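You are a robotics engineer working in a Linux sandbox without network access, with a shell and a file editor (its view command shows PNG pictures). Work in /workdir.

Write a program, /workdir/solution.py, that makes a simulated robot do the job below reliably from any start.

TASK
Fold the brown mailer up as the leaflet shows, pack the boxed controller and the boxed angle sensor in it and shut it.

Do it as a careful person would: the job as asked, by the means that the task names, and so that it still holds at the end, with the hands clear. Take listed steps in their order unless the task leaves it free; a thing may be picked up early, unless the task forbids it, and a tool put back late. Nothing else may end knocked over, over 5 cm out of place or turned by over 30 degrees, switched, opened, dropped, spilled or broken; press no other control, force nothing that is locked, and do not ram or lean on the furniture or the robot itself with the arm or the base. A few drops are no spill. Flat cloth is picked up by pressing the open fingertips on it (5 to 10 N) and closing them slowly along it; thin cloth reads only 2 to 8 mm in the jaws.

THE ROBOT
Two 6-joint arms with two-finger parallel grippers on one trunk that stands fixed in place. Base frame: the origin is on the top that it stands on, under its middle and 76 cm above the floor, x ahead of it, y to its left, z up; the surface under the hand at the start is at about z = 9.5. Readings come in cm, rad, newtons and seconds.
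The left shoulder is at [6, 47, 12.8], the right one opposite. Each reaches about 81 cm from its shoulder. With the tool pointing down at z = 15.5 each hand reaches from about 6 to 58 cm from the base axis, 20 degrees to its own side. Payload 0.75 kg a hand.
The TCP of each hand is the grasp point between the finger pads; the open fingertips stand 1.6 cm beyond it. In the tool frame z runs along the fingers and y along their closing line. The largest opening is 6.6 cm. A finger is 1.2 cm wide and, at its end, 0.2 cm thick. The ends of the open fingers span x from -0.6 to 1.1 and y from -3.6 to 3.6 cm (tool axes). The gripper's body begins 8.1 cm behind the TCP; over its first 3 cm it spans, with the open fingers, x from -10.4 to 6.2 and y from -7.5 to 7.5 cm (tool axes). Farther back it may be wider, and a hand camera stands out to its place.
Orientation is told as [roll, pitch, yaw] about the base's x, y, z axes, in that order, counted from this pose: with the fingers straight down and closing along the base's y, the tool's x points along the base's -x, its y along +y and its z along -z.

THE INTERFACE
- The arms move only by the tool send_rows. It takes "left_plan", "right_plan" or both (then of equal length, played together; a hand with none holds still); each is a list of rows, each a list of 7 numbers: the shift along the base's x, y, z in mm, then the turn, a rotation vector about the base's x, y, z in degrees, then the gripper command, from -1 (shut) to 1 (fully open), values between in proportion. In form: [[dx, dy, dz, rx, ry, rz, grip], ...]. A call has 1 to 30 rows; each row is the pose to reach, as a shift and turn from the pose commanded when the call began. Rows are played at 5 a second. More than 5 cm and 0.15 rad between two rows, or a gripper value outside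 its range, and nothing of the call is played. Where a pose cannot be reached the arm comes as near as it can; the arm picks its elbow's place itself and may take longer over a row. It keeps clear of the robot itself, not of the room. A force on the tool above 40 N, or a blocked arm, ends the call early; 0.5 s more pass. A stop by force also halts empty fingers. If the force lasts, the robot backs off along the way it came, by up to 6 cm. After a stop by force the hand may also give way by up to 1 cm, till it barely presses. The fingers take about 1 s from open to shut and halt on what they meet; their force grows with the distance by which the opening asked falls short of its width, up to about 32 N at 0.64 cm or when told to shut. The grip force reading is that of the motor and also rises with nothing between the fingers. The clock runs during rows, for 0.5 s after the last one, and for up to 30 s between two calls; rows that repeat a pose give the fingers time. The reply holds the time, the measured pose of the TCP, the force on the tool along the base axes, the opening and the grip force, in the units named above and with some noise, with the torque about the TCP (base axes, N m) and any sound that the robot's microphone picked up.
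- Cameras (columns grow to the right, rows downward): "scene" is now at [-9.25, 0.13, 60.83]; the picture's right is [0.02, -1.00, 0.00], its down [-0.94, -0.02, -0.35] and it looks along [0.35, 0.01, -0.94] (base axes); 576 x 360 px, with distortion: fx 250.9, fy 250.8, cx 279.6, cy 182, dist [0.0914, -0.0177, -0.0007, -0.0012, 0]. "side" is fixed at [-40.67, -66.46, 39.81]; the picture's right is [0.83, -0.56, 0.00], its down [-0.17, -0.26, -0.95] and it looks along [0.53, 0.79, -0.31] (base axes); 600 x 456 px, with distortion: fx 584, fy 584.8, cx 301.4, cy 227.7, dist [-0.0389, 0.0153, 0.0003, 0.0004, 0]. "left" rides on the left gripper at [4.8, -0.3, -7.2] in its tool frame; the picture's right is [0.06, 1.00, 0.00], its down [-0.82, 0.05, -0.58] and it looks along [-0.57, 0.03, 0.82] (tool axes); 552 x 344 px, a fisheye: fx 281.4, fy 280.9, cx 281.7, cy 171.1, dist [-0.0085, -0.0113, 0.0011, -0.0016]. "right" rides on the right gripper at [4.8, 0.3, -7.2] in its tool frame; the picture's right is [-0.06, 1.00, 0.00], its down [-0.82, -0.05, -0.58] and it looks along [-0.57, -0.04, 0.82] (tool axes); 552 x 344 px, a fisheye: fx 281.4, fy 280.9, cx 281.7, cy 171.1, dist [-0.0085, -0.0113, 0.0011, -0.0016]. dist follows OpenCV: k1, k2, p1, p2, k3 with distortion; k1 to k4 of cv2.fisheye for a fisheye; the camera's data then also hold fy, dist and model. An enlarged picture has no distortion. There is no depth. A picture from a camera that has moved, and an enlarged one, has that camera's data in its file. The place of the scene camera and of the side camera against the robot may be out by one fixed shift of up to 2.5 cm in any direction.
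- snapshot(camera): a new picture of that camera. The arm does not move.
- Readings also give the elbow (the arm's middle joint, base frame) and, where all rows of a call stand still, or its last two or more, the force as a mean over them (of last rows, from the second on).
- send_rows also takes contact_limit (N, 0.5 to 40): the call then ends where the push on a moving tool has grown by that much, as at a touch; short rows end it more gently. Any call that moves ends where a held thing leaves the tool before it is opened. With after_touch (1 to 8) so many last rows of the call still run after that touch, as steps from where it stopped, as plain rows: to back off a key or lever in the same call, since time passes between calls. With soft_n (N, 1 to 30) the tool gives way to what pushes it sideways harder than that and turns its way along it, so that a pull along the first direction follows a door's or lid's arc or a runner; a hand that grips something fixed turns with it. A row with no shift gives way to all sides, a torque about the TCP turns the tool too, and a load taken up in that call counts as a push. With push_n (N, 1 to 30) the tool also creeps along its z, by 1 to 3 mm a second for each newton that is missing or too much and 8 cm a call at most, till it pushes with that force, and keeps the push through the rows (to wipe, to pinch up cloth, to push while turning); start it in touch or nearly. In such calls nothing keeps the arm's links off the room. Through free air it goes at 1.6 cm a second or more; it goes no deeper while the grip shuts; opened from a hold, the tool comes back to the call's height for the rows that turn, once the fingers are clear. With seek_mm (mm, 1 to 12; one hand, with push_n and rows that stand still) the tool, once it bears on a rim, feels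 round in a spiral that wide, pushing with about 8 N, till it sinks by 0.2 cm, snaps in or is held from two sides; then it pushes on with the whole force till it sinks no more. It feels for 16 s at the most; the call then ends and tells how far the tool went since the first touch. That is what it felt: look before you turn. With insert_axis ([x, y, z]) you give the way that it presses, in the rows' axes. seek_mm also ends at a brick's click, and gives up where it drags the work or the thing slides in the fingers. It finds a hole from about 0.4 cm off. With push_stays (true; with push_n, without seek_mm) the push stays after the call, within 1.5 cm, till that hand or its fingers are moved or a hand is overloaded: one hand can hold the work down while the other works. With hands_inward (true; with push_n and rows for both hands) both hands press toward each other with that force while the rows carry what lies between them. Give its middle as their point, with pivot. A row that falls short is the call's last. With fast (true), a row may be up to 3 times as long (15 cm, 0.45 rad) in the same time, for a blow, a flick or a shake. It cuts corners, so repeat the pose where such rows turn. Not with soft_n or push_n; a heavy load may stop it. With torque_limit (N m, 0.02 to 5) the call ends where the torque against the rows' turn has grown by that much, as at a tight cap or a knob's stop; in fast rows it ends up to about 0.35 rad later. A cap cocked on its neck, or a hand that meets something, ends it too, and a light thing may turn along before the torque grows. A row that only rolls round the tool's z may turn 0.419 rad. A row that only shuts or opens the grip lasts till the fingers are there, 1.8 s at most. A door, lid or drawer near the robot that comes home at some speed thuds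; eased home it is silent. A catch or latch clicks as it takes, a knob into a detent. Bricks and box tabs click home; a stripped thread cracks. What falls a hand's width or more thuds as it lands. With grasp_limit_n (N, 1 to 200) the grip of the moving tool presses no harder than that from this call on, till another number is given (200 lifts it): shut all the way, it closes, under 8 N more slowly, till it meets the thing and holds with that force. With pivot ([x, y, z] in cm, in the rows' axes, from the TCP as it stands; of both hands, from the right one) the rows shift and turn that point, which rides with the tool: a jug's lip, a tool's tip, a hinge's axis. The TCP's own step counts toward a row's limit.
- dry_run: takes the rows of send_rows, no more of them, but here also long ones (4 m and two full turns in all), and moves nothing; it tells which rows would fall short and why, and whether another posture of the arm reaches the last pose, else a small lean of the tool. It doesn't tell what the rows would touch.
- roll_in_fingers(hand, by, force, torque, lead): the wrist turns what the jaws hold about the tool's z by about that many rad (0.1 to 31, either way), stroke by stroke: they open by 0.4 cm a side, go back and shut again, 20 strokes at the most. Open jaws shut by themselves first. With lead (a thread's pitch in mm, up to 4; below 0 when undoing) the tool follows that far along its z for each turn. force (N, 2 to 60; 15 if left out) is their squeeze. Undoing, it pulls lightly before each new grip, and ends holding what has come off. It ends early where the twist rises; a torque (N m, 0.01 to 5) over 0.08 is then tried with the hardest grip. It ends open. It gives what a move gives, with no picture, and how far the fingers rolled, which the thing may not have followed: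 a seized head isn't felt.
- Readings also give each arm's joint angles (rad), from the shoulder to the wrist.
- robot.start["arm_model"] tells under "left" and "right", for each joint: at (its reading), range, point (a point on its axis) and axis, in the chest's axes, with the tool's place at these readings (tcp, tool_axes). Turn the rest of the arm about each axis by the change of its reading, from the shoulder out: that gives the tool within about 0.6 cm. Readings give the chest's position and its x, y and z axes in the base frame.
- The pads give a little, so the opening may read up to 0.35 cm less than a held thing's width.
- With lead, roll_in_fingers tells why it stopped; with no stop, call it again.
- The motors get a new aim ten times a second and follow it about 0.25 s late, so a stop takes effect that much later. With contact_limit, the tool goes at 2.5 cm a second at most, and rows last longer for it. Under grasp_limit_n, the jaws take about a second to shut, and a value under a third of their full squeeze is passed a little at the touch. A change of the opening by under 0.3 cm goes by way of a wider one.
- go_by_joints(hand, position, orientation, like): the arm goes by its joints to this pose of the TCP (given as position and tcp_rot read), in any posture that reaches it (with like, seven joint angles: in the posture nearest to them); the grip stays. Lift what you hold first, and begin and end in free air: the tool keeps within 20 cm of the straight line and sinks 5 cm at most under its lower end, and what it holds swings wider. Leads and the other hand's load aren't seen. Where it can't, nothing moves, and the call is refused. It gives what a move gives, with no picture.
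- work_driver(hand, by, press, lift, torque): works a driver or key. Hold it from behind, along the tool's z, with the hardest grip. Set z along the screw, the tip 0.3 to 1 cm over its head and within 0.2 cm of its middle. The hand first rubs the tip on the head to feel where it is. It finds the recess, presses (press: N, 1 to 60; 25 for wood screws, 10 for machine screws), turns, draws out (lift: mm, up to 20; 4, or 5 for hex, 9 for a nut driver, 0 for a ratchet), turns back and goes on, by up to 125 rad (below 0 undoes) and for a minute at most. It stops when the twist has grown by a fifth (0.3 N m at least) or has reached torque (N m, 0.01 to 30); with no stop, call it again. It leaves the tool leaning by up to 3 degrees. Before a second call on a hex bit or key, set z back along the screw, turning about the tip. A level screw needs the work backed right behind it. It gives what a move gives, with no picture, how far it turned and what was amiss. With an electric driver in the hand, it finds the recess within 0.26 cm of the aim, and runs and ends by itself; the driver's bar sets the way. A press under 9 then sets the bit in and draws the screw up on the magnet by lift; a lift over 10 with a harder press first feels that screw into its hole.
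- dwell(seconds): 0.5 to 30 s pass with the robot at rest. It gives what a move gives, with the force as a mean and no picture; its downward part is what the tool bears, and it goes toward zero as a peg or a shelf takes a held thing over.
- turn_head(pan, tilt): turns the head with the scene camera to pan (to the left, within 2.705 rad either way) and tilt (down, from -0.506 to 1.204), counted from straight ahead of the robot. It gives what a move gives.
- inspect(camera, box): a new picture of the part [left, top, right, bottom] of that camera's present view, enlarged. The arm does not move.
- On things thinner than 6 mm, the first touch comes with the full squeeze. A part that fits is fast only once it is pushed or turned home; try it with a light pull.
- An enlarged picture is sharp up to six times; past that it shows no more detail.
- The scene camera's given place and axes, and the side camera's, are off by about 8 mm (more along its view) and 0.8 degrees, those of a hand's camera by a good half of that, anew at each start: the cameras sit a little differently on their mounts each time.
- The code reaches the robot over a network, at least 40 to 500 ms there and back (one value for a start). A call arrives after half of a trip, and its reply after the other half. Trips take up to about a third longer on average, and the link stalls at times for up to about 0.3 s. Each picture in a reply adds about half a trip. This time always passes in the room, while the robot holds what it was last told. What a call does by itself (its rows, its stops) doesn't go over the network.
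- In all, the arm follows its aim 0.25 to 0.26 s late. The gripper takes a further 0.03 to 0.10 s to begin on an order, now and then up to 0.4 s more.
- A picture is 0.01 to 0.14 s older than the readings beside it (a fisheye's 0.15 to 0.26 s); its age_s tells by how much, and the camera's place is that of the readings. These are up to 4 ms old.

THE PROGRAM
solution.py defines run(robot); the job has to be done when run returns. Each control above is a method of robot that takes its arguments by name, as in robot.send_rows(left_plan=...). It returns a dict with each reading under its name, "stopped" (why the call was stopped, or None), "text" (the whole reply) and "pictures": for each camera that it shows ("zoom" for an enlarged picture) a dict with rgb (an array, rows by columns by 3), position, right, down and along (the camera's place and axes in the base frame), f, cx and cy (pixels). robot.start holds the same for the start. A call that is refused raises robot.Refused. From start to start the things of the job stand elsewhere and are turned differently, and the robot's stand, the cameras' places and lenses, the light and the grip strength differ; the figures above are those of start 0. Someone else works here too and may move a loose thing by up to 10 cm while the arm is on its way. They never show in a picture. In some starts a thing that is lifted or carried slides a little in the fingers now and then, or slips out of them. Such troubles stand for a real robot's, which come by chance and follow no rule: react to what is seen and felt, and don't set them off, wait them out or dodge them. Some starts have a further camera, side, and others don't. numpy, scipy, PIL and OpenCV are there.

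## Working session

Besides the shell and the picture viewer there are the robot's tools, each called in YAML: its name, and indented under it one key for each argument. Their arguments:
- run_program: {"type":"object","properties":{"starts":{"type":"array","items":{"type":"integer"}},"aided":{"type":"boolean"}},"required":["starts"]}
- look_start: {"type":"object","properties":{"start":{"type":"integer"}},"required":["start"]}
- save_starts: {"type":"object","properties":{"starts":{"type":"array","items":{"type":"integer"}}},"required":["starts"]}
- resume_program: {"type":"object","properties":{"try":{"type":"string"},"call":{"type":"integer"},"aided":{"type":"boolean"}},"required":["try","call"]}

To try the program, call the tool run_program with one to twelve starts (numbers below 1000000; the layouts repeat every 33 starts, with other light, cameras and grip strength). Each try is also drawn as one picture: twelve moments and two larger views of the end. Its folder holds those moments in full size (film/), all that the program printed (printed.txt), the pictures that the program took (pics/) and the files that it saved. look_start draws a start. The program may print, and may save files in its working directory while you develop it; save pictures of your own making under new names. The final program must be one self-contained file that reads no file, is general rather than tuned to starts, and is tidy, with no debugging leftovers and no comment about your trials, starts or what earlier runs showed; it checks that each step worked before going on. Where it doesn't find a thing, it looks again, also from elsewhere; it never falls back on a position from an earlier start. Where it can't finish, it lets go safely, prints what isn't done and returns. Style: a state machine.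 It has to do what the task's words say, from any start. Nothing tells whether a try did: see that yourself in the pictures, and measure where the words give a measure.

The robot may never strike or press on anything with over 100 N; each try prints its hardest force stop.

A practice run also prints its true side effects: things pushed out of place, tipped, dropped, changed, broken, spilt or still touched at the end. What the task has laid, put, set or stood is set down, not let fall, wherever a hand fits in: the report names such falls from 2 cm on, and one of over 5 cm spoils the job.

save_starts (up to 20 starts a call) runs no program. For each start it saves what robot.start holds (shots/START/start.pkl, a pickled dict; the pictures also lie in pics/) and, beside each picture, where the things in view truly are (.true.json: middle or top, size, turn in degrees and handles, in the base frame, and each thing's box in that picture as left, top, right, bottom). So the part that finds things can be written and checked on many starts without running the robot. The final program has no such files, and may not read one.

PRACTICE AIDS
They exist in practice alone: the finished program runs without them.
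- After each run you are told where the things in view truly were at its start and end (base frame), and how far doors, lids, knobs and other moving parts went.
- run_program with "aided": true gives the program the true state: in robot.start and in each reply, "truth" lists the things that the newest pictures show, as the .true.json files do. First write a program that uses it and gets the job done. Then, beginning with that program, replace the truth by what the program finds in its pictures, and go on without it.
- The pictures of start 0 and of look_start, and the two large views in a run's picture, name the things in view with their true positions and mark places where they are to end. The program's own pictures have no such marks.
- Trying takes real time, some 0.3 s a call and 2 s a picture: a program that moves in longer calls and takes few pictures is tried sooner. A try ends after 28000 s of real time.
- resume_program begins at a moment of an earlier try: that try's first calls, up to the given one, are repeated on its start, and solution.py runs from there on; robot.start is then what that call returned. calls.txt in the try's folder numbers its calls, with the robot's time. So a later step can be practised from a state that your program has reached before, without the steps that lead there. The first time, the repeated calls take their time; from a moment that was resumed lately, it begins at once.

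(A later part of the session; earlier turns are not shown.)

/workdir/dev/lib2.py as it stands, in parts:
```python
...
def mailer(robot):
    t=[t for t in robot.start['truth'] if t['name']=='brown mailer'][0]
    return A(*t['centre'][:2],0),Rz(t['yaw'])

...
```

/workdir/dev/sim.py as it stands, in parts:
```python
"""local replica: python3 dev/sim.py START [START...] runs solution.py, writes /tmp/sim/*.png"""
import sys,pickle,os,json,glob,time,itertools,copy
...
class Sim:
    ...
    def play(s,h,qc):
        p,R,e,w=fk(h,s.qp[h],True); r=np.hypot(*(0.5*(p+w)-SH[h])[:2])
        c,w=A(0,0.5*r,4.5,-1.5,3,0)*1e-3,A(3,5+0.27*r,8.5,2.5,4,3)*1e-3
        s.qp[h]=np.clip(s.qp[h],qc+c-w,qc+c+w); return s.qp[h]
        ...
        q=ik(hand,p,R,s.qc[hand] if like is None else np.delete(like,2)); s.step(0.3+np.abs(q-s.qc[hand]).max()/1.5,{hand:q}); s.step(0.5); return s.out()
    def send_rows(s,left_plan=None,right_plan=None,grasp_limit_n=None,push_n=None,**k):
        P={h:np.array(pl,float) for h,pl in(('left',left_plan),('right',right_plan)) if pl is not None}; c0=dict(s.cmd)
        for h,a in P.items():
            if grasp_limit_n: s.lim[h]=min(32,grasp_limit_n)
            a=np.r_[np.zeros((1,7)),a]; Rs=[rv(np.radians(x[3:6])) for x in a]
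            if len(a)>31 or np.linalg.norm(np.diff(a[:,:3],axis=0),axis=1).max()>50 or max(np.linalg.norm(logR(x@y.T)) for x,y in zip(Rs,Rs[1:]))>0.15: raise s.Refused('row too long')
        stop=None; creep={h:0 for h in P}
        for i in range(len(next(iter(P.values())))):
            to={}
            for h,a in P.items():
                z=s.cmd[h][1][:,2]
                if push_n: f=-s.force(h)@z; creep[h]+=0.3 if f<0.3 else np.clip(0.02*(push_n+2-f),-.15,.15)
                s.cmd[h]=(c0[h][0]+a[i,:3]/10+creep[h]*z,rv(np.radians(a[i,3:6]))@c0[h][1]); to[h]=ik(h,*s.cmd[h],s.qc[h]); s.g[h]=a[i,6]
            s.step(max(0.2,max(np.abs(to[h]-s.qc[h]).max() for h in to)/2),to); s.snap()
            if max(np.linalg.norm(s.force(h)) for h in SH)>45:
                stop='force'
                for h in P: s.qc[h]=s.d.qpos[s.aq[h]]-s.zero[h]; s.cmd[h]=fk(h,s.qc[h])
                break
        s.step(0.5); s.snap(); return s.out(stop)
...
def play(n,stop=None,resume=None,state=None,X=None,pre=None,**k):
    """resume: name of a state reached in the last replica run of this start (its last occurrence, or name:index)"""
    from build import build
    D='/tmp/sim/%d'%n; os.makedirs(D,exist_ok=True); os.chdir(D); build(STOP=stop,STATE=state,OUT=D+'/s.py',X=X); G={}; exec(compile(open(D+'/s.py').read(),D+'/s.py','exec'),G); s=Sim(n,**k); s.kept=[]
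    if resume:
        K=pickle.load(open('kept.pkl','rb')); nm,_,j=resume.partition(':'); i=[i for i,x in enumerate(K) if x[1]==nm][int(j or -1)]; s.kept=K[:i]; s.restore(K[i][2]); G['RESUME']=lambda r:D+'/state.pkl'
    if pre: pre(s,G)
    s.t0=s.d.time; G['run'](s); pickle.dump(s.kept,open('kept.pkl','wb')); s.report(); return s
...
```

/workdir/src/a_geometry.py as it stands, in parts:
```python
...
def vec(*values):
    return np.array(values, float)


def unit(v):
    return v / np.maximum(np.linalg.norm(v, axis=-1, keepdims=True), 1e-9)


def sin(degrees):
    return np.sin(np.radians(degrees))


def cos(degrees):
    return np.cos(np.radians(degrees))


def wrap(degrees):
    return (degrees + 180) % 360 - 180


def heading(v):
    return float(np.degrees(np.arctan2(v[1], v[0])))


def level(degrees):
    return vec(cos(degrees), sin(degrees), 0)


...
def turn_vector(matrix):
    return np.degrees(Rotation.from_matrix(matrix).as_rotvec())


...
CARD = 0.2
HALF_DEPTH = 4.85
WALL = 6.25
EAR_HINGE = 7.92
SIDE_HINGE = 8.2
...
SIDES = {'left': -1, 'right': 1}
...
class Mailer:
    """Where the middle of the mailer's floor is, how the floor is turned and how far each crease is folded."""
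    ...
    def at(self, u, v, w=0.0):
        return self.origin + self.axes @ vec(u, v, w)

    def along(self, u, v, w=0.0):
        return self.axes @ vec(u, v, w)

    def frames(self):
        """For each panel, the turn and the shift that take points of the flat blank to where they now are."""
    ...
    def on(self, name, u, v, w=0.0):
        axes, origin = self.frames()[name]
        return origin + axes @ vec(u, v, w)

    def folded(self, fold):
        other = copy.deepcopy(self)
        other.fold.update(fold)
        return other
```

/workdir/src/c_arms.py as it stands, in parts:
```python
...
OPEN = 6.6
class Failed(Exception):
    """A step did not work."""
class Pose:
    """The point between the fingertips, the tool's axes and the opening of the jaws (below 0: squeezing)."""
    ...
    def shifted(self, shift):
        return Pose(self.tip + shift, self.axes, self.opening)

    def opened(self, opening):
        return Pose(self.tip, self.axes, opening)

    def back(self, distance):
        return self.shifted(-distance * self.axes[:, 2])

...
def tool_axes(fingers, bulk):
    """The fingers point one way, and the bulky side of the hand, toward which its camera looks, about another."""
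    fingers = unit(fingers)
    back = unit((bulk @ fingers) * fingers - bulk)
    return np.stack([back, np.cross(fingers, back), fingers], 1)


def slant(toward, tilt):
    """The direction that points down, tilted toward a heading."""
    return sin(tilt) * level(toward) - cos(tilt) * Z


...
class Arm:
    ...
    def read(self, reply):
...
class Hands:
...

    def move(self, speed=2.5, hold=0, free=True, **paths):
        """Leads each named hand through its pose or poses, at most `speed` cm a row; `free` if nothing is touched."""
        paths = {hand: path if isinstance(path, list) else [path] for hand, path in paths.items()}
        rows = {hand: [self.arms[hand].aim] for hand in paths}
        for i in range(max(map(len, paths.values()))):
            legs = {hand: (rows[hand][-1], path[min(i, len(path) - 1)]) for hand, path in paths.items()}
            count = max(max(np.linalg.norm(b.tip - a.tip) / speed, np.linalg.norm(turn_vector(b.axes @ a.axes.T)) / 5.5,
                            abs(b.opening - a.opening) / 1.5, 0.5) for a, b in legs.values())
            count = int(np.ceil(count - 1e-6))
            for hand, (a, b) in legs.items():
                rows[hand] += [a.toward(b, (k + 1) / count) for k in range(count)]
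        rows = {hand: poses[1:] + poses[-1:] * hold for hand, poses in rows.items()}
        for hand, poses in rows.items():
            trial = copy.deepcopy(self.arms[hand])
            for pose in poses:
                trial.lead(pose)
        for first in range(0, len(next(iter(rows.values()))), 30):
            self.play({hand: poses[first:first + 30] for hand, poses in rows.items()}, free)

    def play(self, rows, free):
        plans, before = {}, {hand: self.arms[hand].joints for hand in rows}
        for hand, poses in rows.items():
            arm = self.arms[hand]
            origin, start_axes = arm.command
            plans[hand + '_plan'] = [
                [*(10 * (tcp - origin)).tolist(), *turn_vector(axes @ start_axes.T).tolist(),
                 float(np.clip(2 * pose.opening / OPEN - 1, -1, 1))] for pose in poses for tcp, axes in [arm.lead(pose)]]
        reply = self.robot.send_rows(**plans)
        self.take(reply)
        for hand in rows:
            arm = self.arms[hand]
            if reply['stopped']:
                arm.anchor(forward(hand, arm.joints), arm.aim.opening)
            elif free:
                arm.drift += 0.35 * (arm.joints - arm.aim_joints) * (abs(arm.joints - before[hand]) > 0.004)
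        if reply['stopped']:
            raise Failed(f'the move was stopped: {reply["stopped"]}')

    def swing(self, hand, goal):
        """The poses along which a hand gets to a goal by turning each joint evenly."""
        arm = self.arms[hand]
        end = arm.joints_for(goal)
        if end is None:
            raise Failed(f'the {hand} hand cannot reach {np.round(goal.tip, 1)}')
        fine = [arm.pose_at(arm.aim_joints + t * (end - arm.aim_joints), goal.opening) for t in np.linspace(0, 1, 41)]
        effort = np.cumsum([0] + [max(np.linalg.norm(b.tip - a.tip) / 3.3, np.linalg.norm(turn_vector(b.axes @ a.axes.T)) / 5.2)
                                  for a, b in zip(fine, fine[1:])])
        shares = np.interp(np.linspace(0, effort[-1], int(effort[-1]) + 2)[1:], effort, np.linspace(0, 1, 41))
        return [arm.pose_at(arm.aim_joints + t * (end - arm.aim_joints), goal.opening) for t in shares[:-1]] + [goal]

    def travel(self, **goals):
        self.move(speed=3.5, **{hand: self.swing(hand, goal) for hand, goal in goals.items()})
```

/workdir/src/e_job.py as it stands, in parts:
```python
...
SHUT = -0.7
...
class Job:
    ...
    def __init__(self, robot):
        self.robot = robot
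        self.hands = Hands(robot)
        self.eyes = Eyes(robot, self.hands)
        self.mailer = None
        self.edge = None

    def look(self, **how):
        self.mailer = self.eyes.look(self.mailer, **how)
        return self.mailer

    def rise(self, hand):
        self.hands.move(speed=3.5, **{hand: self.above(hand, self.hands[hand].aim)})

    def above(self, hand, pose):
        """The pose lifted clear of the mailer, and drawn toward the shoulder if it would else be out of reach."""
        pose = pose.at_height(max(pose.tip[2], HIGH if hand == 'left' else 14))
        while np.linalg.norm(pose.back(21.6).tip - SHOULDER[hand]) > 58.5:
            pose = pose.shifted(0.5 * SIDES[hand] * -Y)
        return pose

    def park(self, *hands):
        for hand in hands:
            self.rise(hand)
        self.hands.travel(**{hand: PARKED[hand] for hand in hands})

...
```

```bash
cd /workdir; python3 - <<'EOF'
s=open('src/c_arms.py').read()
s=s.replace("def move(self, speed=2.5, hold=0, free=True, **paths):","def move(self, speed=2.5, hold=0, free=True, fast=False, **paths):")
s=s.replace("""np.linalg.norm(turn_vector(b.axes @ a.axes.T)) / 5.5,
                            abs(b.opening - a.opening) / 1.5, 0.5)""","""abs(b.opening - a.opening) / 1.5, 0.5,
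                            np.linalg.norm(turn_vector(b.axes @ a.axes.T)) / (12 if fast else 5.5))""")
s=s.replace("in rows.items()}, free)","in rows.items()}, free, fast)").replace("def play(self, rows, free):","def play(self, rows, free, fast):").replace("send_rows(**plans)","send_rows(**plans, fast=fast)")
s=s.replace("/ 3.3, np.linalg.norm(turn_vector(b.axes @ a.axes.T)) / 5.2)","/ 4.6, np.linalg.norm(turn_vector(b.axes @ a.axes.T)) / 11)")
s=s.replace("self.move(speed=3.5, **{hand: self.swing(hand, goal) for hand, goal in goals.items()})","self.move(speed=5, hold=1, fast=True, **{hand: self.swing(hand, goal) for hand, goal in goals.items()})")
open('src/c_arms.py','w').write(s)
s=open('dev/sim.py').read()
s=s.replace("push_n=None,**k):","push_n=None,fast=False,**k):").replace(".max()>50 or",".max()>(150 if fast else 50) or").replace("Rs[1:]))>0.15:","Rs[1:]))>(.45 if fast else .15):")
open('dev/sim.py','w').write(s)
s=open('src/a_geometry.py').read()
s+='''    def placed(self, x, y, yaw, lift=0.0):
        other = Mailer((x, y), yaw).folded(self.fold)
        other.origin[2] += lift
        return other

'''
open('src/a_geometry.py','w').write(s)
EOF
cat >> src/e_job.py <<'EOF'
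    # ---- holding the mailer

    def approach(self, hand, pose):
        """Goes over the mailer to a pose beside or above it."""
        self.rise(hand)
        self.hands.travel(**{hand: self.above(hand, pose)})

    def wall_pose(self, hand, mailer, name, along, bulk, lean=0, depth=3.0):
        """The pose that holds a standing wall from above, `along` its top from the middle."""
        axes, _ = mailer.frames()[name]
        if name == 'front wall':
            tip, down, run = mailer.on(name, along, -HALF_DEPTH - WALL + depth), axes[:, 1], axes[:, 0]
        else:
            s = SIDES[name.split()[0]]
            tip, down, run = mailer.on(name, s * (SIDE_HINGE + WALL - depth), along, 0.28), -s * axes[:, 0], axes[:, 1]
        return Pose(tip, tool_axes(cos(lean) * down + sin(lean) * run, bulk * run), SHUT)

    def take_hold(self, hand, name, along, bulk, lean=0):
        def pose():
            return self.wall_pose(hand, self.mailer, name, along, bulk, lean)

        self.approach(hand, pose().back(6).opened(3.6))
        self.look()
        self.hands.move(**{hand: [pose().back(6).opened(3.6), pose().opened(3.6)]})
        self.hands.move(hold=2, free=False, **{hand: pose()})
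        self.note_hold(hand, name)

    def note_hold(self, hand, name):
        SHOW('hold', hand)
        if self.hands[hand].width < 0.12:
            raise Failed(f'the {hand} hand has not got the {name}')
        axes, origin = self.mailer.frames()[name]
        pose = self.hands[hand].aim
        self.hold = (hand, name, Pose((pose.tip - origin) @ axes, axes.T @ pose.axes, SHUT))

    def holding(self, mailer):
        """Where the holding hand must be for the mailer to lie like this."""
        _, name, local = self.hold
        axes, origin = mailer.frames()[name]
        return Pose(origin + axes @ local.tip, axes @ local.axes, SHUT)

    def carry(self, path, speed=2.0):
        self.hands.move(speed=speed, free=False, **{self.hold[0]: [self.holding(mailer) for mailer in path]})
        self.mailer = path[-1]

    def slide(self, *stations):
        """Slides the held mailer through stations (x, y, yaw), turning it the way that the yaws count."""
        path, here = [], vec(*self.mailer.origin[:2], stations[0][2] + wrap(self.mailer.yaw - stations[0][2]))
        for station in map(np.array, stations):
            count = int(abs(station[2] - here[2]) / 5) + 1
            path += [self.mailer.placed(*(here + (station - here) * k / count), 0.15) for k in range(count + 1)]
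            here = station
        self.carry(path + [self.mailer.placed(*here)])

    def let_go(self):
        hand = self.hold[0]
        pose = self.holding(self.mailer.placed(*self.mailer.origin[:2], self.mailer.yaw))
        self.hands.move(free=False, **{hand: [pose, pose.opened(0.6), pose.opened(1.6), pose.opened(2.8), pose.opened(2.8).back(5.5)]})
        self.hold = None
        self.rise(hand)

    def press(self, hand, pose, depth):
        """Comes down on card that lies on the table until the arm gives by about that much."""
        arm = self.hands[hand]
        self.hands.move(**{hand: pose.shifted(1.2 * Z)})
        for _ in range(4):
            self.hands.move(speed=0.5, free=False, hold=1, **{hand: pose.shifted(-depth * Z)})
            SHOW('press', hand)
            if arm.pose.tip[2] - arm.aim.tip[2] > 0.55 * depth:
                return
            pose = pose.shifted(-0.15 * Z)
        raise Failed(f'the {hand} hand felt nothing under it')

    # ---- front and back wall

    def front_grip(self):
        return -3.0 if self.mailer.yaw > -90 else 3.0

    def way_to_edge(self):
        return vec(self.edge, 20, CARD / 2) - self.mailer.at(self.front_grip(), -6.4)

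    def bring_to_edge(self):
        """Drags the blank under a fingertip until its front wall juts over the table's edge."""
        way = self.way_to_edge()
        if abs(way[0]) < 1.2 * abs(sin(self.mailer.yaw)) and abs(way[1]) < 3:
            return 'fold_front'
        axes = tool_axes(-Z, -Y)
        self.approach('left', Pose(self.mailer.at(0, 3.5, 0.1), axes, SHUT))
        self.look()
        self.press('left', Pose(self.mailer.at(0, 3.5, 0.1), axes, SHUT), 0.4)
        way = self.way_to_edge()
        end = self.hands['left'].aim.shifted(way + 0.5 * unit(way))
        self.hands.move(speed=1.2, free=False, hold=1, left=end)
        SHOW('dragged', 'left')
        self.mailer = self.mailer.placed(*(self.mailer.origin + way)[:2], self.mailer.yaw)
        self.hands.move(free=False, left=end.shifted(-0.5 * unit(way) + 2 * Z))
        self.rise('left')
        self.look()
        return 'bring_to_edge'

    def fold_front(self):
        """Takes the overhanging front wall, creases it well past upright and swings the lid end over the edge."""
        u = self.front_grip()

        def grip():
            return self.wall_pose('left', self.mailer.folded({'front wall': 45}), 'front wall', u, 1, depth=2.6)

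        def beside(v):
            return Pose(self.mailer.at(u, v, 0.2), grip().axes, OPEN)

        self.approach('left', beside(-10.8))
        self.look()
        if abs(self.way_to_edge()[0]) > 1.8:
            return 'bring_to_edge'
        self.hands.move(left=[beside(-10.8).shifted(6 * Z), beside(-10.8)])
        self.hands.move(speed=1, free=False, hold=3, left=[beside(-8), grip().opened(0.8), grip()])
        self.mailer = self.mailer.folded({'front wall': 45})
        self.note_hold('left', 'front wall')
        self.crease_front(45, 90)
        self.look(loose={'front wall': 4}, held=True)
        self.note_hold('left', 'front wall')
        self.slide((3, 19.5, -90))
        self.crease_front(90, 140)
        SHOW('140', 'left')
        self.crease_front(140, 80)
        self.slide((3, 19.5, -90), (3, 19.5, 40), (min(11, self.edge + 22), 19, 80))
        self.crease_front(80, 74)
        self.let_go()
        self.look(loose={'front wall': 15})
        return 'fold_back'

    def crease_front(self, start, end):
        flat = self.mailer.placed(*self.mailer.origin[:2], self.mailer.yaw)
        self.carry([flat.folded({'front wall': angle}) for angle in np.linspace(start, end, int(abs(end - start) / 5) + 2)])

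    def fold_back(self):
        """The right hand pins a side flap while the left one swings lid and back wall over and lets them return."""
        def pin():
            return Pose(self.mailer.at(-16, 1.5, 0.1), tool_axes(slant(120, 35), level(120)), 2.5).shifted(0.3 * Z)

        def under(angle):
            ahead = self.mailer.yaw - 90
            tip = self.mailer.folded({'back wall': angle}).on('tuck flap', -3, 24.2, -0.5)
            return Pose(tip, tool_axes(slant(ahead, np.interp(angle, (70, 145), (45, 5))), level(ahead)), SHUT)

        self.approach('left', under(0).shifted(self.mailer.along(0, 4.5)))
        self.approach('right', pin())
        self.look()
        self.press('right', pin(), 0.9)
        outside = under(0).shifted(self.mailer.along(0, 4.5))
        self.hands.move(speed=3.5, left=[outside.shifted(4 * Z), outside.shifted(-2.3 * Z)])
        self.hands.move(speed=1.8, free=False, left=[under(angle) for angle in np.r_[-7:146:5]])
        SHOW('145')
        self.hands.move(speed=1.8, free=False, left=[under(angle) for angle in np.r_[140:49:-5]])
        self.hands.move(left=under(50).back(4))
        self.hands.move(free=False, right=pin().back(4))
        self.park('right')
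        self.rise('left')
        self.mailer = self.mailer.folded({'back wall': 70})
        self.look(loose={'back wall': 15, 'lid': 6, 'tuck flap': 4})
        return 'turn_to_left_side'

    # ---- the side walls

    def turn_to_left_side(self):
        self.take_hold('left', 'front wall', -3, -1)
        self.slide((7.5, 18, 40), (7.5, 16.5, -8))
        self.let_go()
        self.side = 'left'
        return 'hold_for_side'

    def hold_for_side(self):
        self.park('left')
        if self.side == 'left':
            self.take_hold('right', 'front wall', 4.5, 1, -12)
        else:
            self.take_hold('right', 'left outer wall', -1.5, -1, -8)
        self.bear_down()
        self.look(loose={'front wall': 5})
        return 'fold_ears'

    def bear_down(self):
        self.hands.move(speed=0.5, free=False, right=self.holding(self.mailer).shifted(-0.7 * Z))
        SHOW('bear', 'right')

    def ear_pose(self, wall, angle):
        s, k = SIDES[self.side], 1 if wall == 'back' else -1
        name = f'{self.side} {wall} ear'
        tip = self.mailer.folded({name: angle}).on(name, s * (EAR_HINGE + 3.2), k * (HALF_DEPTH + 3), -0.45)
        swing = np.interp(angle, (70, 160), (0, 42))
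        toward = heading(self.mailer.along(-s * cos(swing), k * sin(swing)))
        bulk = np.cross(Z, level(toward)) * s
        return Pose(tip, tool_axes(slant(toward, np.interp(angle, (70, 160), (46, 36))), bulk), SHUT)

    def fold_ears(self):
        for wall in ('front', 'back'):
            start = self.ear_pose(wall, -32)
            if wall == 'front':
                self.approach('left', start.back(6))
            self.hands.move(speed=3.5, left=[start.back(6), start])
            self.hands.move(speed=1.0, free=False, left=[self.ear_pose(wall, angle) for angle in np.r_[-20:161:15]])
            SHOW('ear')
            self.hands.move(speed=1.2, free=False, left=[self.ear_pose(wall, angle) for angle in np.r_[145:44:-20]] + [self.ear_pose(wall, 45).back(8)])
            self.mailer = self.mailer.folded({f'{self.side} {wall} ear': 78})
            self.look(loose={f'{self.side} {wall} ear': 20, f'{wall} wall': 5}, hands=['left'])
        return 'raise_side'

    def across(self, inner, outer):
        """The pose with its two fingertips at these points (u, w) of the side in hand."""
        s = SIDES[self.side]
        inner, outer = self.mailer.at(s * inner[0], 0, inner[1]), self.mailer.at(s * outer[0], 0, outer[1])
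        fingers = np.cross(inner - outer, self.mailer.along(0, s))
        return Pose((inner + outer) / 2, tool_axes(fingers * -np.sign(fingers[2]), self.mailer.along(0, -1)), np.linalg.norm(inner - outer))

    def raise_side(self):
        """Lifts the mailer a little to get a finger under the side flap, and swings that flap upright."""
        def scoop(u, w):
            return self.across((u - OPEN * cos(45), w + OPEN * sin(45)), (u, w))

        def arc(angle):
            return scoop(SIDE_HINGE + 11 * cos(angle) + 0.1 * sin(angle), 11 * sin(angle) - 0.1 * cos(angle))

        self.hands.move(speed=3.5, left=[scoop(25, 7), scoop(25, 0.9)])
        self.hands.move(speed=1, free=False, right=self.holding(self.mailer).shifted(4 * Z))
        self.hands.move(speed=1.5, free=False, left=[scoop(19.3, 0.9), scoop(19.1, 2.2)])
        self.hands.move(speed=1, free=False, right=self.holding(self.mailer).shifted(-0.7 * Z))
        self.hands.move(speed=1.5, free=False, left=[arc(angle) for angle in np.r_[15:96:8]])
        SHOW('up')
        self.hands.move(speed=2, free=False, left=[arc(angle) for angle in np.r_[85:34:-10]] + [arc(35).back(5)])
        self.mailer = self.mailer.folded({f'{self.side} outer wall': 47})
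        self.look(loose={f'{self.side} outer wall': 20, f'{self.side} inner wall': 5}, hands=['left'])
        return 'roll_side'

    def roll_side(self):
        """One finger rolls the flap over the ears, the other backs the outer wall, and a squeeze locks the tab."""
        side, s = self.side, SIDES[self.side]

        def finger(outer, top, inner):
            fold = {f'{side} outer wall': outer, f'{side} wall top': top, f'{side} inner wall': inner}
            local = (self.mailer.folded(fold).on(f'{side} inner wall', s * 18.4, 0, -0.2) - self.mailer.origin) @ self.mailer.axes
            return vec(s * local[0], local[2])

        def push(outer, top, inner, tilt, opening):
            point = finger(outer, top, inner)
            return self.across(point, point + opening * vec(cos(tilt), -sin(tilt)))

        def straddle(inner, height):
            return self.across(finger(90, 90, inner), (SIDE_HINGE + 0.15, height))

        start = push(25, 0, 0, 45, 0.3)
        self.hands.move(left=[start.shifted(self.mailer.along(s * 5, 0, 1.5)), start])
        path = [push(angle, 0, 0, 45, 0.3) for angle in (40, 55, 70, 82)]
        path += [push(92, 5, 5, 45, 1.5), push(92, 30, 6, 45, 3), push(92, 55, 7, 42, 4.5), push(92, 80, 8, 36, 5.6)]
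        path += [straddle(10, 3.2), straddle(25, 3.2), straddle(40, 3.2), straddle(55, 3.1), straddle(70, 2.9), straddle(82, 2.8)]
        self.hands.heard = ''
        self.hands.move(speed=1, free=False, left=path)
        SHOW('rolled')
        self.mailer = self.mailer.folded({f'{side} {part}': 90 for part in ('outer wall', 'wall top', 'inner wall', 'front ear', 'back ear')})
        self.hands.move(speed=1, free=False, hold=3, left=self.wall_pose('left', self.mailer, f'{side} outer wall', 0, -1, depth=3.5))
        SHOW('squeezed')
        self.let_go()
        self.park('right')
        self.note_hold('left', f'{side} outer wall')
        self.look(loose={'front wall': 10, 'back wall': 10}, held=True)
        return 'turn_to_right_side' if side == 'left' else 'turn_to_pack'

    def turn_to_right_side(self):
        self.slide((8, 17, 0), (8, 17, 100), (9.5, 14, 145))
        self.let_go()
        self.side = 'right'
        return 'hold_for_side'

    def turn_to_pack(self):
        self.slide((10, 16, 130), (12, 12, 0))
        self.let_go()
        return 'done'

EOF
sed -i 's/        self.edge = None/        self.edge = None\n        self.hold = None\n        self.side = None/' src/e_job.py
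python3 dev/sim.py 18 stop=turn_to_left_side
```

```text
Traceback (most recent call last):
  File "/tmp/sim/18/s.py", line 630, in travel
    self.move(speed=5, hold=1, fast=True, **{hand: self.swing(hand, goal) for hand, goal in goals.items()})
                                                   ~~~~~~~~~~^^^^^^^^^^^^
  File "/tmp/sim/18/s.py", line 622, in swing
    raise Failed(f'the {hand} hand cannot reach {np.round(goal.tip, 1)}')
Failed: the left hand cannot reach [-13.9  18.3  24. ]

start 18 t 59 peak 31 {'name': 'brown mailer', 'centre': [-2.8, 19.2, 0.1], 'yaw': -69.6, 'tilt': 0} {} set()
0 #0 STATE wake
6 #5 STATE survey
36 #26   look 386 0.93 at [10.43 21.01  0.1 ] yaw -68.1 err [0.03 0.01 0.  ] -0.1 tilt 0
36 #27 STATE bring_to_edge
39 #30   look 366 0.96 at [10.43 21.01  0.1 ] yaw -68.1 err [0.03 0.01 0.  ] -0.1 tilt 0
43 #32   press l tip [13.69 22.29  0.18] err [ 0.02 -0.03  0.38] rot [ 0.01 -0.02 -0.01] F [-1.9  6.4 28.8] w -0.02
46 #33   dragged l tip [ 0.56 20.39  0.17] err [ 1.35 -0.47  0.37] rot [-0.75 -2.23 -1.4 ] F [10.8  1.4 24.9] w 0.05
49 #36   look 321 0.98 at [-2.34 19.29  0.1 ] yaw -69.6 err [ 0.06 -0.01 -0.  ] -0.0 tilt 0
49 #36 STATE bring_to_edge
50 #39   look 332 0.99 at [-2.34 19.3   0.1 ] yaw -69.6 err [ 0.06 -0.   -0.  ] -0.0 tilt 0
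54 #41   press l tip [ 0.94 20.48  0.18] err [-0.01 -0.03  0.38] rot [0.01 0.01 0.  ] F [ 1.   5.8 25. ] w 0.01
55 #42   dragged l tip [ 0.62 20.37  0.17] err [ 1.39 -0.31  0.37] rot [-0.4  -2.31 -1.4 ] F [11.4  4.5 28.6] w 0.06
58 #45   look 320 0.98 at [-2.73 19.23  0.1 ] yaw -69.7 err [ 0.07  0.03 -0.  ] -0.1 tilt 0
58 #45 STATE bring_to_edge
58 #45 STATE fold_front
59 #46 Traceback (most recent call last):
  File "/tmp/sim/18/s.py", line 943, in fold_front
    self.approach('left', beside(-10.8))
    ~~~~~~~~~~~~~^^^^^^^^^^^^^^^^^^^^^^^
  File "/tmp/sim/18/s.py", line 838, in approach
    self.hands.travel(**{hand: self.above(hand, pose)})
    ~~~~~~~~~~~~~~~~~^^^^^^^^^^^^^^^^^^^^^^^^^^^^^^^^^^
  File "/tmp/sim/18/s.py", line 630, in travel
    self.move(speed=5, hold=1, fast=True, **{hand: self.swing(hand, goal) for hand, goal in goals.items()})
                                                   ~~~~~~~~~~^^^^^^^^^^^^
  File "/tmp/sim/18/s.py", line 622, in swing
    raise Failed(f'the {hand} hand cannot reach {np.round(goal.tip, 1)}')
Failed: the left hand cannot reach [-13.9  18.3  24. ]


34 s
```

```bash
cd /workdir && ls && wc -l src/*.py dev/*.py && cat src/a_geometry.py src/c_arms.py
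```

```text
dev
pics
runs
shots
solution.py
src
start0
   139 src/a_geometry.py
   262 src/b_vision.py
   228 src/c_arms.py
   110 src/d_eyes.py
   366 src/e_job.py
     5 src/z_run.py
   115 dev/L.py
     8 dev/build.py
    21 dev/cam.py
    58 dev/devtail.py
    22 dev/e.py
    36 dev/fake.py
    15 dev/geo.py
    24 dev/kin.py
    93 dev/lib0.py
   101 dev/lib1.py
   129 dev/lib2.py
    13 dev/mont.py
    22 dev/ortho.py
   237 dev/sim.py
    16 dev/top.py
    20 dev/v.py
  2040 total
"""Folds a roll-end mailer, packs two boxed parts in it and shuts it.

Lengths are in cm and angles in degrees, except joint angles (rad). The mailer's own axes are u (across, to its
right), v (from the front wall to the lid) and w (up from its floor).
"""
import copy

import cv2
import numpy as np
from scipy.optimize import least_squares
from scipy.spatial.transform import Rotation

# ---------------------------------------------------------------- vectors and turns


def vec(*values):
    return np.array(values, float)


def unit(v):
    return v / np.maximum(np.linalg.norm(v, axis=-1, keepdims=True), 1e-9)


def sin(degrees):
    return np.sin(np.radians(degrees))


def cos(degrees):
    return np.cos(np.radians(degrees))


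def wrap(degrees):
    return (degrees + 180) % 360 - 180


def heading(v):
    return float(np.degrees(np.arctan2(v[1], v[0])))


def level(degrees):
    return vec(cos(degrees), sin(degrees), 0)


def turn(rotation_vector):
    return cv2.Rodrigues(np.radians(np.asarray(rotation_vector, float)))[0]


def turn_vector(matrix):
    return np.degrees(Rotation.from_matrix(matrix).as_rotvec())


X, Y, Z = np.eye(3)

# ---------------------------------------------------------------- the mailer

CARD = 0.2
HALF_DEPTH = 4.85
WALL = 6.25
EAR_HINGE = 7.92
SIDE_HINGE = 8.2
LID = 9.45
WING_HINGE = 7.24
SIDES = {'left': -1, 'right': 1}


def make_panels():
    """name: (parent, a point on the hinge, the hinge's axis, the outline on the flat blank)."""
    def mirrored(half):
        return half + [(-u, v) for u, v in reversed(half)]

    panels = {
        'floor': (None, (0, 0), (1, 0), mirrored([(8.2, -4.85), (8.2, 4.85)])),
        'front wall': ('floor', (0, -4.85), (-1, 0), mirrored([(7.92, -11.1), (7.92, -4.85)])),
        'back wall': ('floor', (0, 4.85), (1, 0), mirrored([(7.92, 4.85), (7.92, 11.1)])),
        'lid': ('back wall', (0, 11.1), (1, 0), mirrored([(7.24, 11.1), (7.24, 20.55)])),
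        'tuck flap': ('lid', (0, 20.55), (1, 0),
                      mirrored([(6.75, 20.55), (6.75, 24.3), (6.4, 25.3), (5.6, 25.95), (4.7, 26.15)])),
    }
    ear = [(7.92, 5.15), (12.0, 5.15), (12.35, 5.5), (12.35, 9.45), (9.9, 10.75), (7.92, 10.9)]
    wing = [(7.24, 11.3), (8.3, 11.45), (9.4, 11.9), (10.6, 12.8), (11.6, 13.9), (12.55, 15.3), (12.55, 18.1),
            (7.24, 19.9)]
    for side, s in SIDES.items():
        for part, parent, hinge, outline in (
                ('front ear', 'front wall', 7.92, [(u, -v) for u, v in ear]),
                ('back ear', 'back wall', 7.92, ear),
                ('outer wall', 'floor', 8.2, [(8.2, -4.85), (8.8, -5), (14.45, -5), (14.45, 5), (8.8, 5), (8.2, 4.85)]),
                ('wall top', side + ' outer wall', 14.45, [(14.45, -4.63), (15.02, -4.63), (15.02, 4.63), (14.45, 4.63)]),
                ('inner wall', side + ' wall top', 15.02, [(15.02, -4.63), (21.05, -4.33), (21.05, 4.33), (15.02, 4.63)]),
                ('lid wing', 'lid', 7.24, wing)):
            panels[f'{side} {part}'] = (parent, (s * hinge, 0), (0, -s), [(s * u, v) for u, v in outline])
    return panels


PANELS = make_panels()
NAMES = list(PANELS)


class Mailer:
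    """Where the middle of the mailer's floor is, how the floor is turned and how far each crease is folded."""

    def __init__(self, origin, yaw):
        self.origin = vec(origin[0], origin[1], CARD / 2)
        self.axes = turn(yaw * Z)
        self.fold = dict.fromkeys(NAMES[1:], 0.0)

    @property
    def yaw(self):
        return heading(self.axes[:, 0])

    def at(self, u, v, w=0.0):
        return self.origin + self.axes @ vec(u, v, w)

    def along(self, u, v, w=0.0):
        return self.axes @ vec(u, v, w)

    def frames(self):
        """For each panel, the turn and the shift that take points of the flat blank to where they now are."""
        frames = {'floor': (self.axes, self.origin)}
        for name, (parent, pivot, axis, _) in PANELS.items():
            if parent:
                bend, pivot = turn(self.fold[name] * vec(*axis, 0)), vec(*pivot, 0)
                axes, origin = frames[parent]
                frames[name] = (axes @ bend, origin + axes @ (pivot - bend @ pivot))
        return frames

    def on(self, name, u, v, w=0.0):
        axes, origin = self.frames()[name]
        return origin + axes @ vec(u, v, w)

    def folded(self, fold):
        other = copy.deepcopy(self)
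        other.fold.update(fold)
        return other

    def placed(self, x, y, yaw, lift=0.0):
        other = Mailer((x, y), yaw).folded(self.fold)
        other.origin[2] += lift
        return other

# ---------------------------------------------------------------- the arms

HANDS = ('left', 'right')
SHOULDER = {'left': vec(6, 47, 12.8), 'right': vec(6, -47, 12.8)}
JOINT_LOW = vec(-3.0, -1.78, 0.07, -3.0, -1.78, -3.0)
JOINT_HIGH = vec(3.0, 1.19, 3.05, 3.0, 2.15, 3.0)
TOOL_ON_WRIST = np.array([[0, 0, 1.0], [0, 1, 0], [-1, 0, 0]])
TOOL_DOWN = np.diag([-1.0, 1, -1])
FINGERTIP = vec(0.4, 0, 1.62)
OPEN = 6.6


class Failed(Exception):
    """A step did not work."""


class Pose:
    """The point between the fingertips, the tool's axes and the opening of the jaws (below 0: squeezing)."""

    def __init__(self, tip, axes, opening):
        self.tip, self.axes, self.opening = tip, axes, opening

    @property
    def tcp(self):
        return self.tip - self.axes @ FINGERTIP

    def shifted(self, shift):
        return Pose(self.tip + shift, self.axes, self.opening)

    def opened(self, opening):
        return Pose(self.tip, self.axes, opening)

    def back(self, distance):
        return self.shifted(-distance * self.axes[:, 2])

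    def at_height(self, z):
        return self.shifted((z - self.tip[2]) * Z)

    def turned(self, rotation, about):
        return Pose(about + rotation @ (self.tip - about), rotation @ self.axes, self.opening)

    def toward(self, other, t):
        return Pose(self.tip + t * (other.tip - self.tip), turn(t * turn_vector(other.axes @ self.axes.T)) @ self.axes,
                    self.opening + t * (other.opening - self.opening))


def tool_axes(fingers, bulk):
    """The fingers point one way, and the bulky side of the hand, toward which its camera looks, about another."""
    fingers = unit(fingers)
    back = unit((bulk @ fingers) * fingers - bulk)
    return np.stack([back, np.cross(fingers, back), fingers], 1)


def slant(toward, tilt):
    """The direction that points down, tilted toward a heading."""
    return sin(tilt) * level(toward) - cos(tilt) * Z


def about(axis, radians):
    return cv2.Rodrigues(axis * radians)[0]


def forward(hand, q):
    """The TCP and the tool's axes at these joint angles."""
    s = SIDES[hand]
    axes = about(Z, s * q[0]) @ about(Y, q[1])
    elbow = SHOULDER[hand] + axes @ vec(6, 0, 30)
    axes = axes @ about(Y, q[2] - np.pi / 2)
    wrist = elbow + 30 * axes[:, 0]
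    axes = axes @ about(X, s * q[3]) @ about(Y, q[4]) @ about(X, s * q[5])
    return wrist + 20 * axes[:, 0], axes @ TOOL_ON_WRIST


def inverse(hand, tcp, axes, near=None):
    """Joint angles for a pose: the posture nearest to `near`, else the one with the wrist bent down."""
    s = SIDES[hand]
    span = tcp - 20 * axes[:, 2] - SHOULDER[hand]
    azimuth, distance, upper = np.arctan2(span[1], span[0]), np.linalg.norm(span), np.hypot(6, 30)
    if not 3 < distance < upper + 30:
        return None
    rise = np.arcsin(span[2] / distance) + np.arccos((upper ** 2 + distance ** 2 - 900) / (2 * upper * distance))
    shoulder = np.arctan2(30, 6) - rise
    elbow = np.pi - np.arccos((upper ** 2 + 900 - distance ** 2) / (60 * upper)) + np.arctan2(6, 30)
    rest = (about(Z, azimuth) @ about(Y, shoulder + elbow - np.pi / 2)).T @ axes @ TOOL_ON_WRIST.T
    twist, bend, roll = np.arctan2(rest[1, 0], -rest[2, 0]), np.arccos(np.clip(rest[0, 0], -1, 1)), np.arctan2(*rest[0, 1:])
    q = vec(s * azimuth, shoulder, elbow, s * twist, bend, s * roll)
    flipped = (q * [1, 1, 1, 1, -1, 1] + np.pi * vec(1, 1, 1, 2, 1, 2)) % (2 * np.pi) - np.pi
    return flipped if near is not None and abs(flipped - near).sum() < abs(q - near).sum() else q


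class Arm:
    """One arm: what it was told, where it truly is, and how to lead it so that sag and friction cancel."""

    def __init__(self, hand, reply):
        self.hand = hand
        self.zero = np.zeros(6)
        self.drift = np.zeros(6)
        self.read(reply)
        self.anchor(forward(hand, self.joints), OPEN)

    def read(self, reply):
        def get(name):
            return np.array(reply[f'{self.hand}_{name}'], float)

        rough = np.delete(get('joint angles'), 2)
        fine = inverse(self.hand, get('position'), Rotation.from_euler('xyz', get('tcp_rot')).as_matrix() @ TOOL_DOWN, rough)
        self.joints = rough if fine is None or abs(fine - rough).max() > 0.05 else fine
        self.width, self.force = float(get('grip_width')), get('ft_force')

    def pose_at(self, joints, opening):
        tcp, axes = forward(self.hand, joints + self.zero)
        return Pose(tcp + axes @ FINGERTIP, axes, opening)

    @property
    def pose(self):
        return self.pose_at(self.joints, self.width)

    def calibrate(self, zero):
        self.zero = zero
        self.aim = self.pose_at(self.aim_joints, self.aim.opening)

    def joints_for(self, pose, near=None):
        """The joint readings at which the hand truly has this pose, or None where it is out of reach."""
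        q = inverse(self.hand, pose.tcp, pose.axes, near)
        return None if q is None or (q - self.zero < JOINT_LOW).any() or (q - self.zero > JOINT_HIGH).any() else q - self.zero

    def slack(self, q):
        """How far each joint sags from its command, and how far friction lets it stay off that."""
        tcp, axes = forward(self.hand, q)
        radius = np.linalg.norm((tcp - 10 * axes[:, 2] - SHOULDER[self.hand])[:2])
        return vec(0, 0.5 * radius, 4.5, -1.5, 3, 0) / 1000, vec(3, 5 + 0.27 * radius, 8.5, 2.5, 4, 3) / 1000

    def anchor(self, command, opening):
        self.command, self.aim_joints = command, self.joints
        self.aim = self.pose_at(self.joints, opening)
        told = inverse(self.hand, *command, self.joints)
        sag, friction = self.slack(self.joints)
        self.way = np.zeros(6) if told is None else np.clip((sag + told - self.joints) / friction, -1, 1)

    def lead(self, pose):
        """Takes a pose as the next aim and gives the TCP and axes to command for it."""
        q = self.joints_for(pose, self.aim_joints)
        if q is None or abs(q - self.aim_joints).max() > 1.2:
            raise Failed(f'the {self.hand} hand cannot reach {np.round(pose.tip, 1)}')
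        self.way = np.clip(self.way + (q - self.aim_joints) / 0.002, -1, 1)
        self.aim, self.aim_joints = pose, q
        sag, friction = self.slack(q)
        self.command = forward(self.hand, q - sag - self.drift + friction * self.way)
        return self.command


class Hands:
    """Moves both arms along true poses."""

    def __init__(self, robot):
        self.robot = robot
        self.arms = {hand: Arm(hand, robot.start) for hand in HANDS}
        self.heard = ''

    def __getitem__(self, hand):
        return self.arms[hand]

    def take(self, reply):
        for arm in self.arms.values():
            arm.read(reply)
        self.heard += reply['text']

    def reset(self, hand):
        """Makes the commanded pose known again; the hand must be in free air."""
        arm = self.arms[hand]
        tcp, axes = forward(hand, arm.joints)
        self.take(self.robot.go_by_joints(hand=hand, position=tcp.tolist(), like=np.insert(arm.joints, 2, 0).tolist(),
                                          orientation=Rotation.from_matrix(axes @ TOOL_DOWN).as_euler('xyz').tolist()))
        arm.anchor((tcp, axes), arm.aim.opening)

    def move(self, speed=2.5, hold=0, free=True, fast=False, **paths):
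        """Leads each named hand through its pose or poses, at most `speed` cm a row; `free` if nothing is touched."""
        paths = {hand: path if isinstance(path, list) else [path] for hand, path in paths.items()}
        rows = {hand: [self.arms[hand].aim] for hand in paths}
        for i in range(max(map(len, paths.values()))):
            legs = {hand: (rows[hand][-1], path[min(i, len(path) - 1)]) for hand, path in paths.items()}
            count = max(max(np.linalg.norm(b.tip - a.tip) / speed, abs(b.opening - a.opening) / 1.5, 0.5,
                            np.linalg.norm(turn_vector(b.axes @ a.axes.T)) / (12 if fast else 5.5)) for a, b in legs.values())
            count = int(np.ceil(count - 1e-6))
            for hand, (a, b) in legs.items():
                rows[hand] += [a.toward(b, (k + 1) / count) for k in range(count)]
        rows = {hand: poses[1:] + poses[-1:] * hold for hand, poses in rows.items()}
        for hand, poses in rows.items():
            trial = copy.deepcopy(self.arms[hand])
            for pose in poses:
                trial.lead(pose)
        for first in range(0, len(next(iter(rows.values()))), 30):
            self.play({hand: poses[first:first + 30] for hand, poses in rows.items()}, free, fast)

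    def play(self, rows, free, fast):
        plans, before = {}, {hand: self.arms[hand].joints for hand in rows}
        for hand, poses in rows.items():
            arm = self.arms[hand]
            origin, start_axes = arm.command
            plans[hand + '_plan'] = [
                [*(10 * (tcp - origin)).tolist(), *turn_vector(axes @ start_axes.T).tolist(),
                 float(np.clip(2 * pose.opening / OPEN - 1, -1, 1))] for pose in poses for tcp, axes in [arm.lead(pose)]]
        reply = self.robot.send_rows(**plans, fast=fast)
        self.take(reply)
        for hand in rows:
            arm = self.arms[hand]
            if reply['stopped']:
                arm.anchor(forward(hand, arm.joints), arm.aim.opening)
            elif free:
                arm.drift += 0.35 * (arm.joints - arm.aim_joints) * (abs(arm.joints - before[hand]) > 0.004)
        if reply['stopped']:
            raise Failed(f'the move was stopped: {reply["stopped"]}')

    def swing(self, hand, goal):
        """The poses along which a hand gets to a goal by turning each joint evenly."""
        arm = self.arms[hand]
        end = arm.joints_for(goal)
        if end is None:
            raise Failed(f'the {hand} hand cannot reach {np.round(goal.tip, 1)}')
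        fine = [arm.pose_at(arm.aim_joints + t * (end - arm.aim_joints), goal.opening) for t in np.linspace(0, 1, 41)]
        effort = np.cumsum([0] + [max(np.linalg.norm(b.tip - a.tip) / 4.6, np.linalg.norm(turn_vector(b.axes @ a.axes.T)) / 11)
                                  for a, b in zip(fine, fine[1:])])
        shares = np.interp(np.linspace(0, effort[-1], int(effort[-1]) + 2)[1:], effort, np.linspace(0, 1, 41))
        return [arm.pose_at(arm.aim_joints + t * (end - arm.aim_joints), goal.opening) for t in shares[:-1]] + [goal]

    def travel(self, **goals):
        self.move(speed=5, hold=1, fast=True, **{hand: self.swing(hand, goal) for hand, goal in goals.items()})
```

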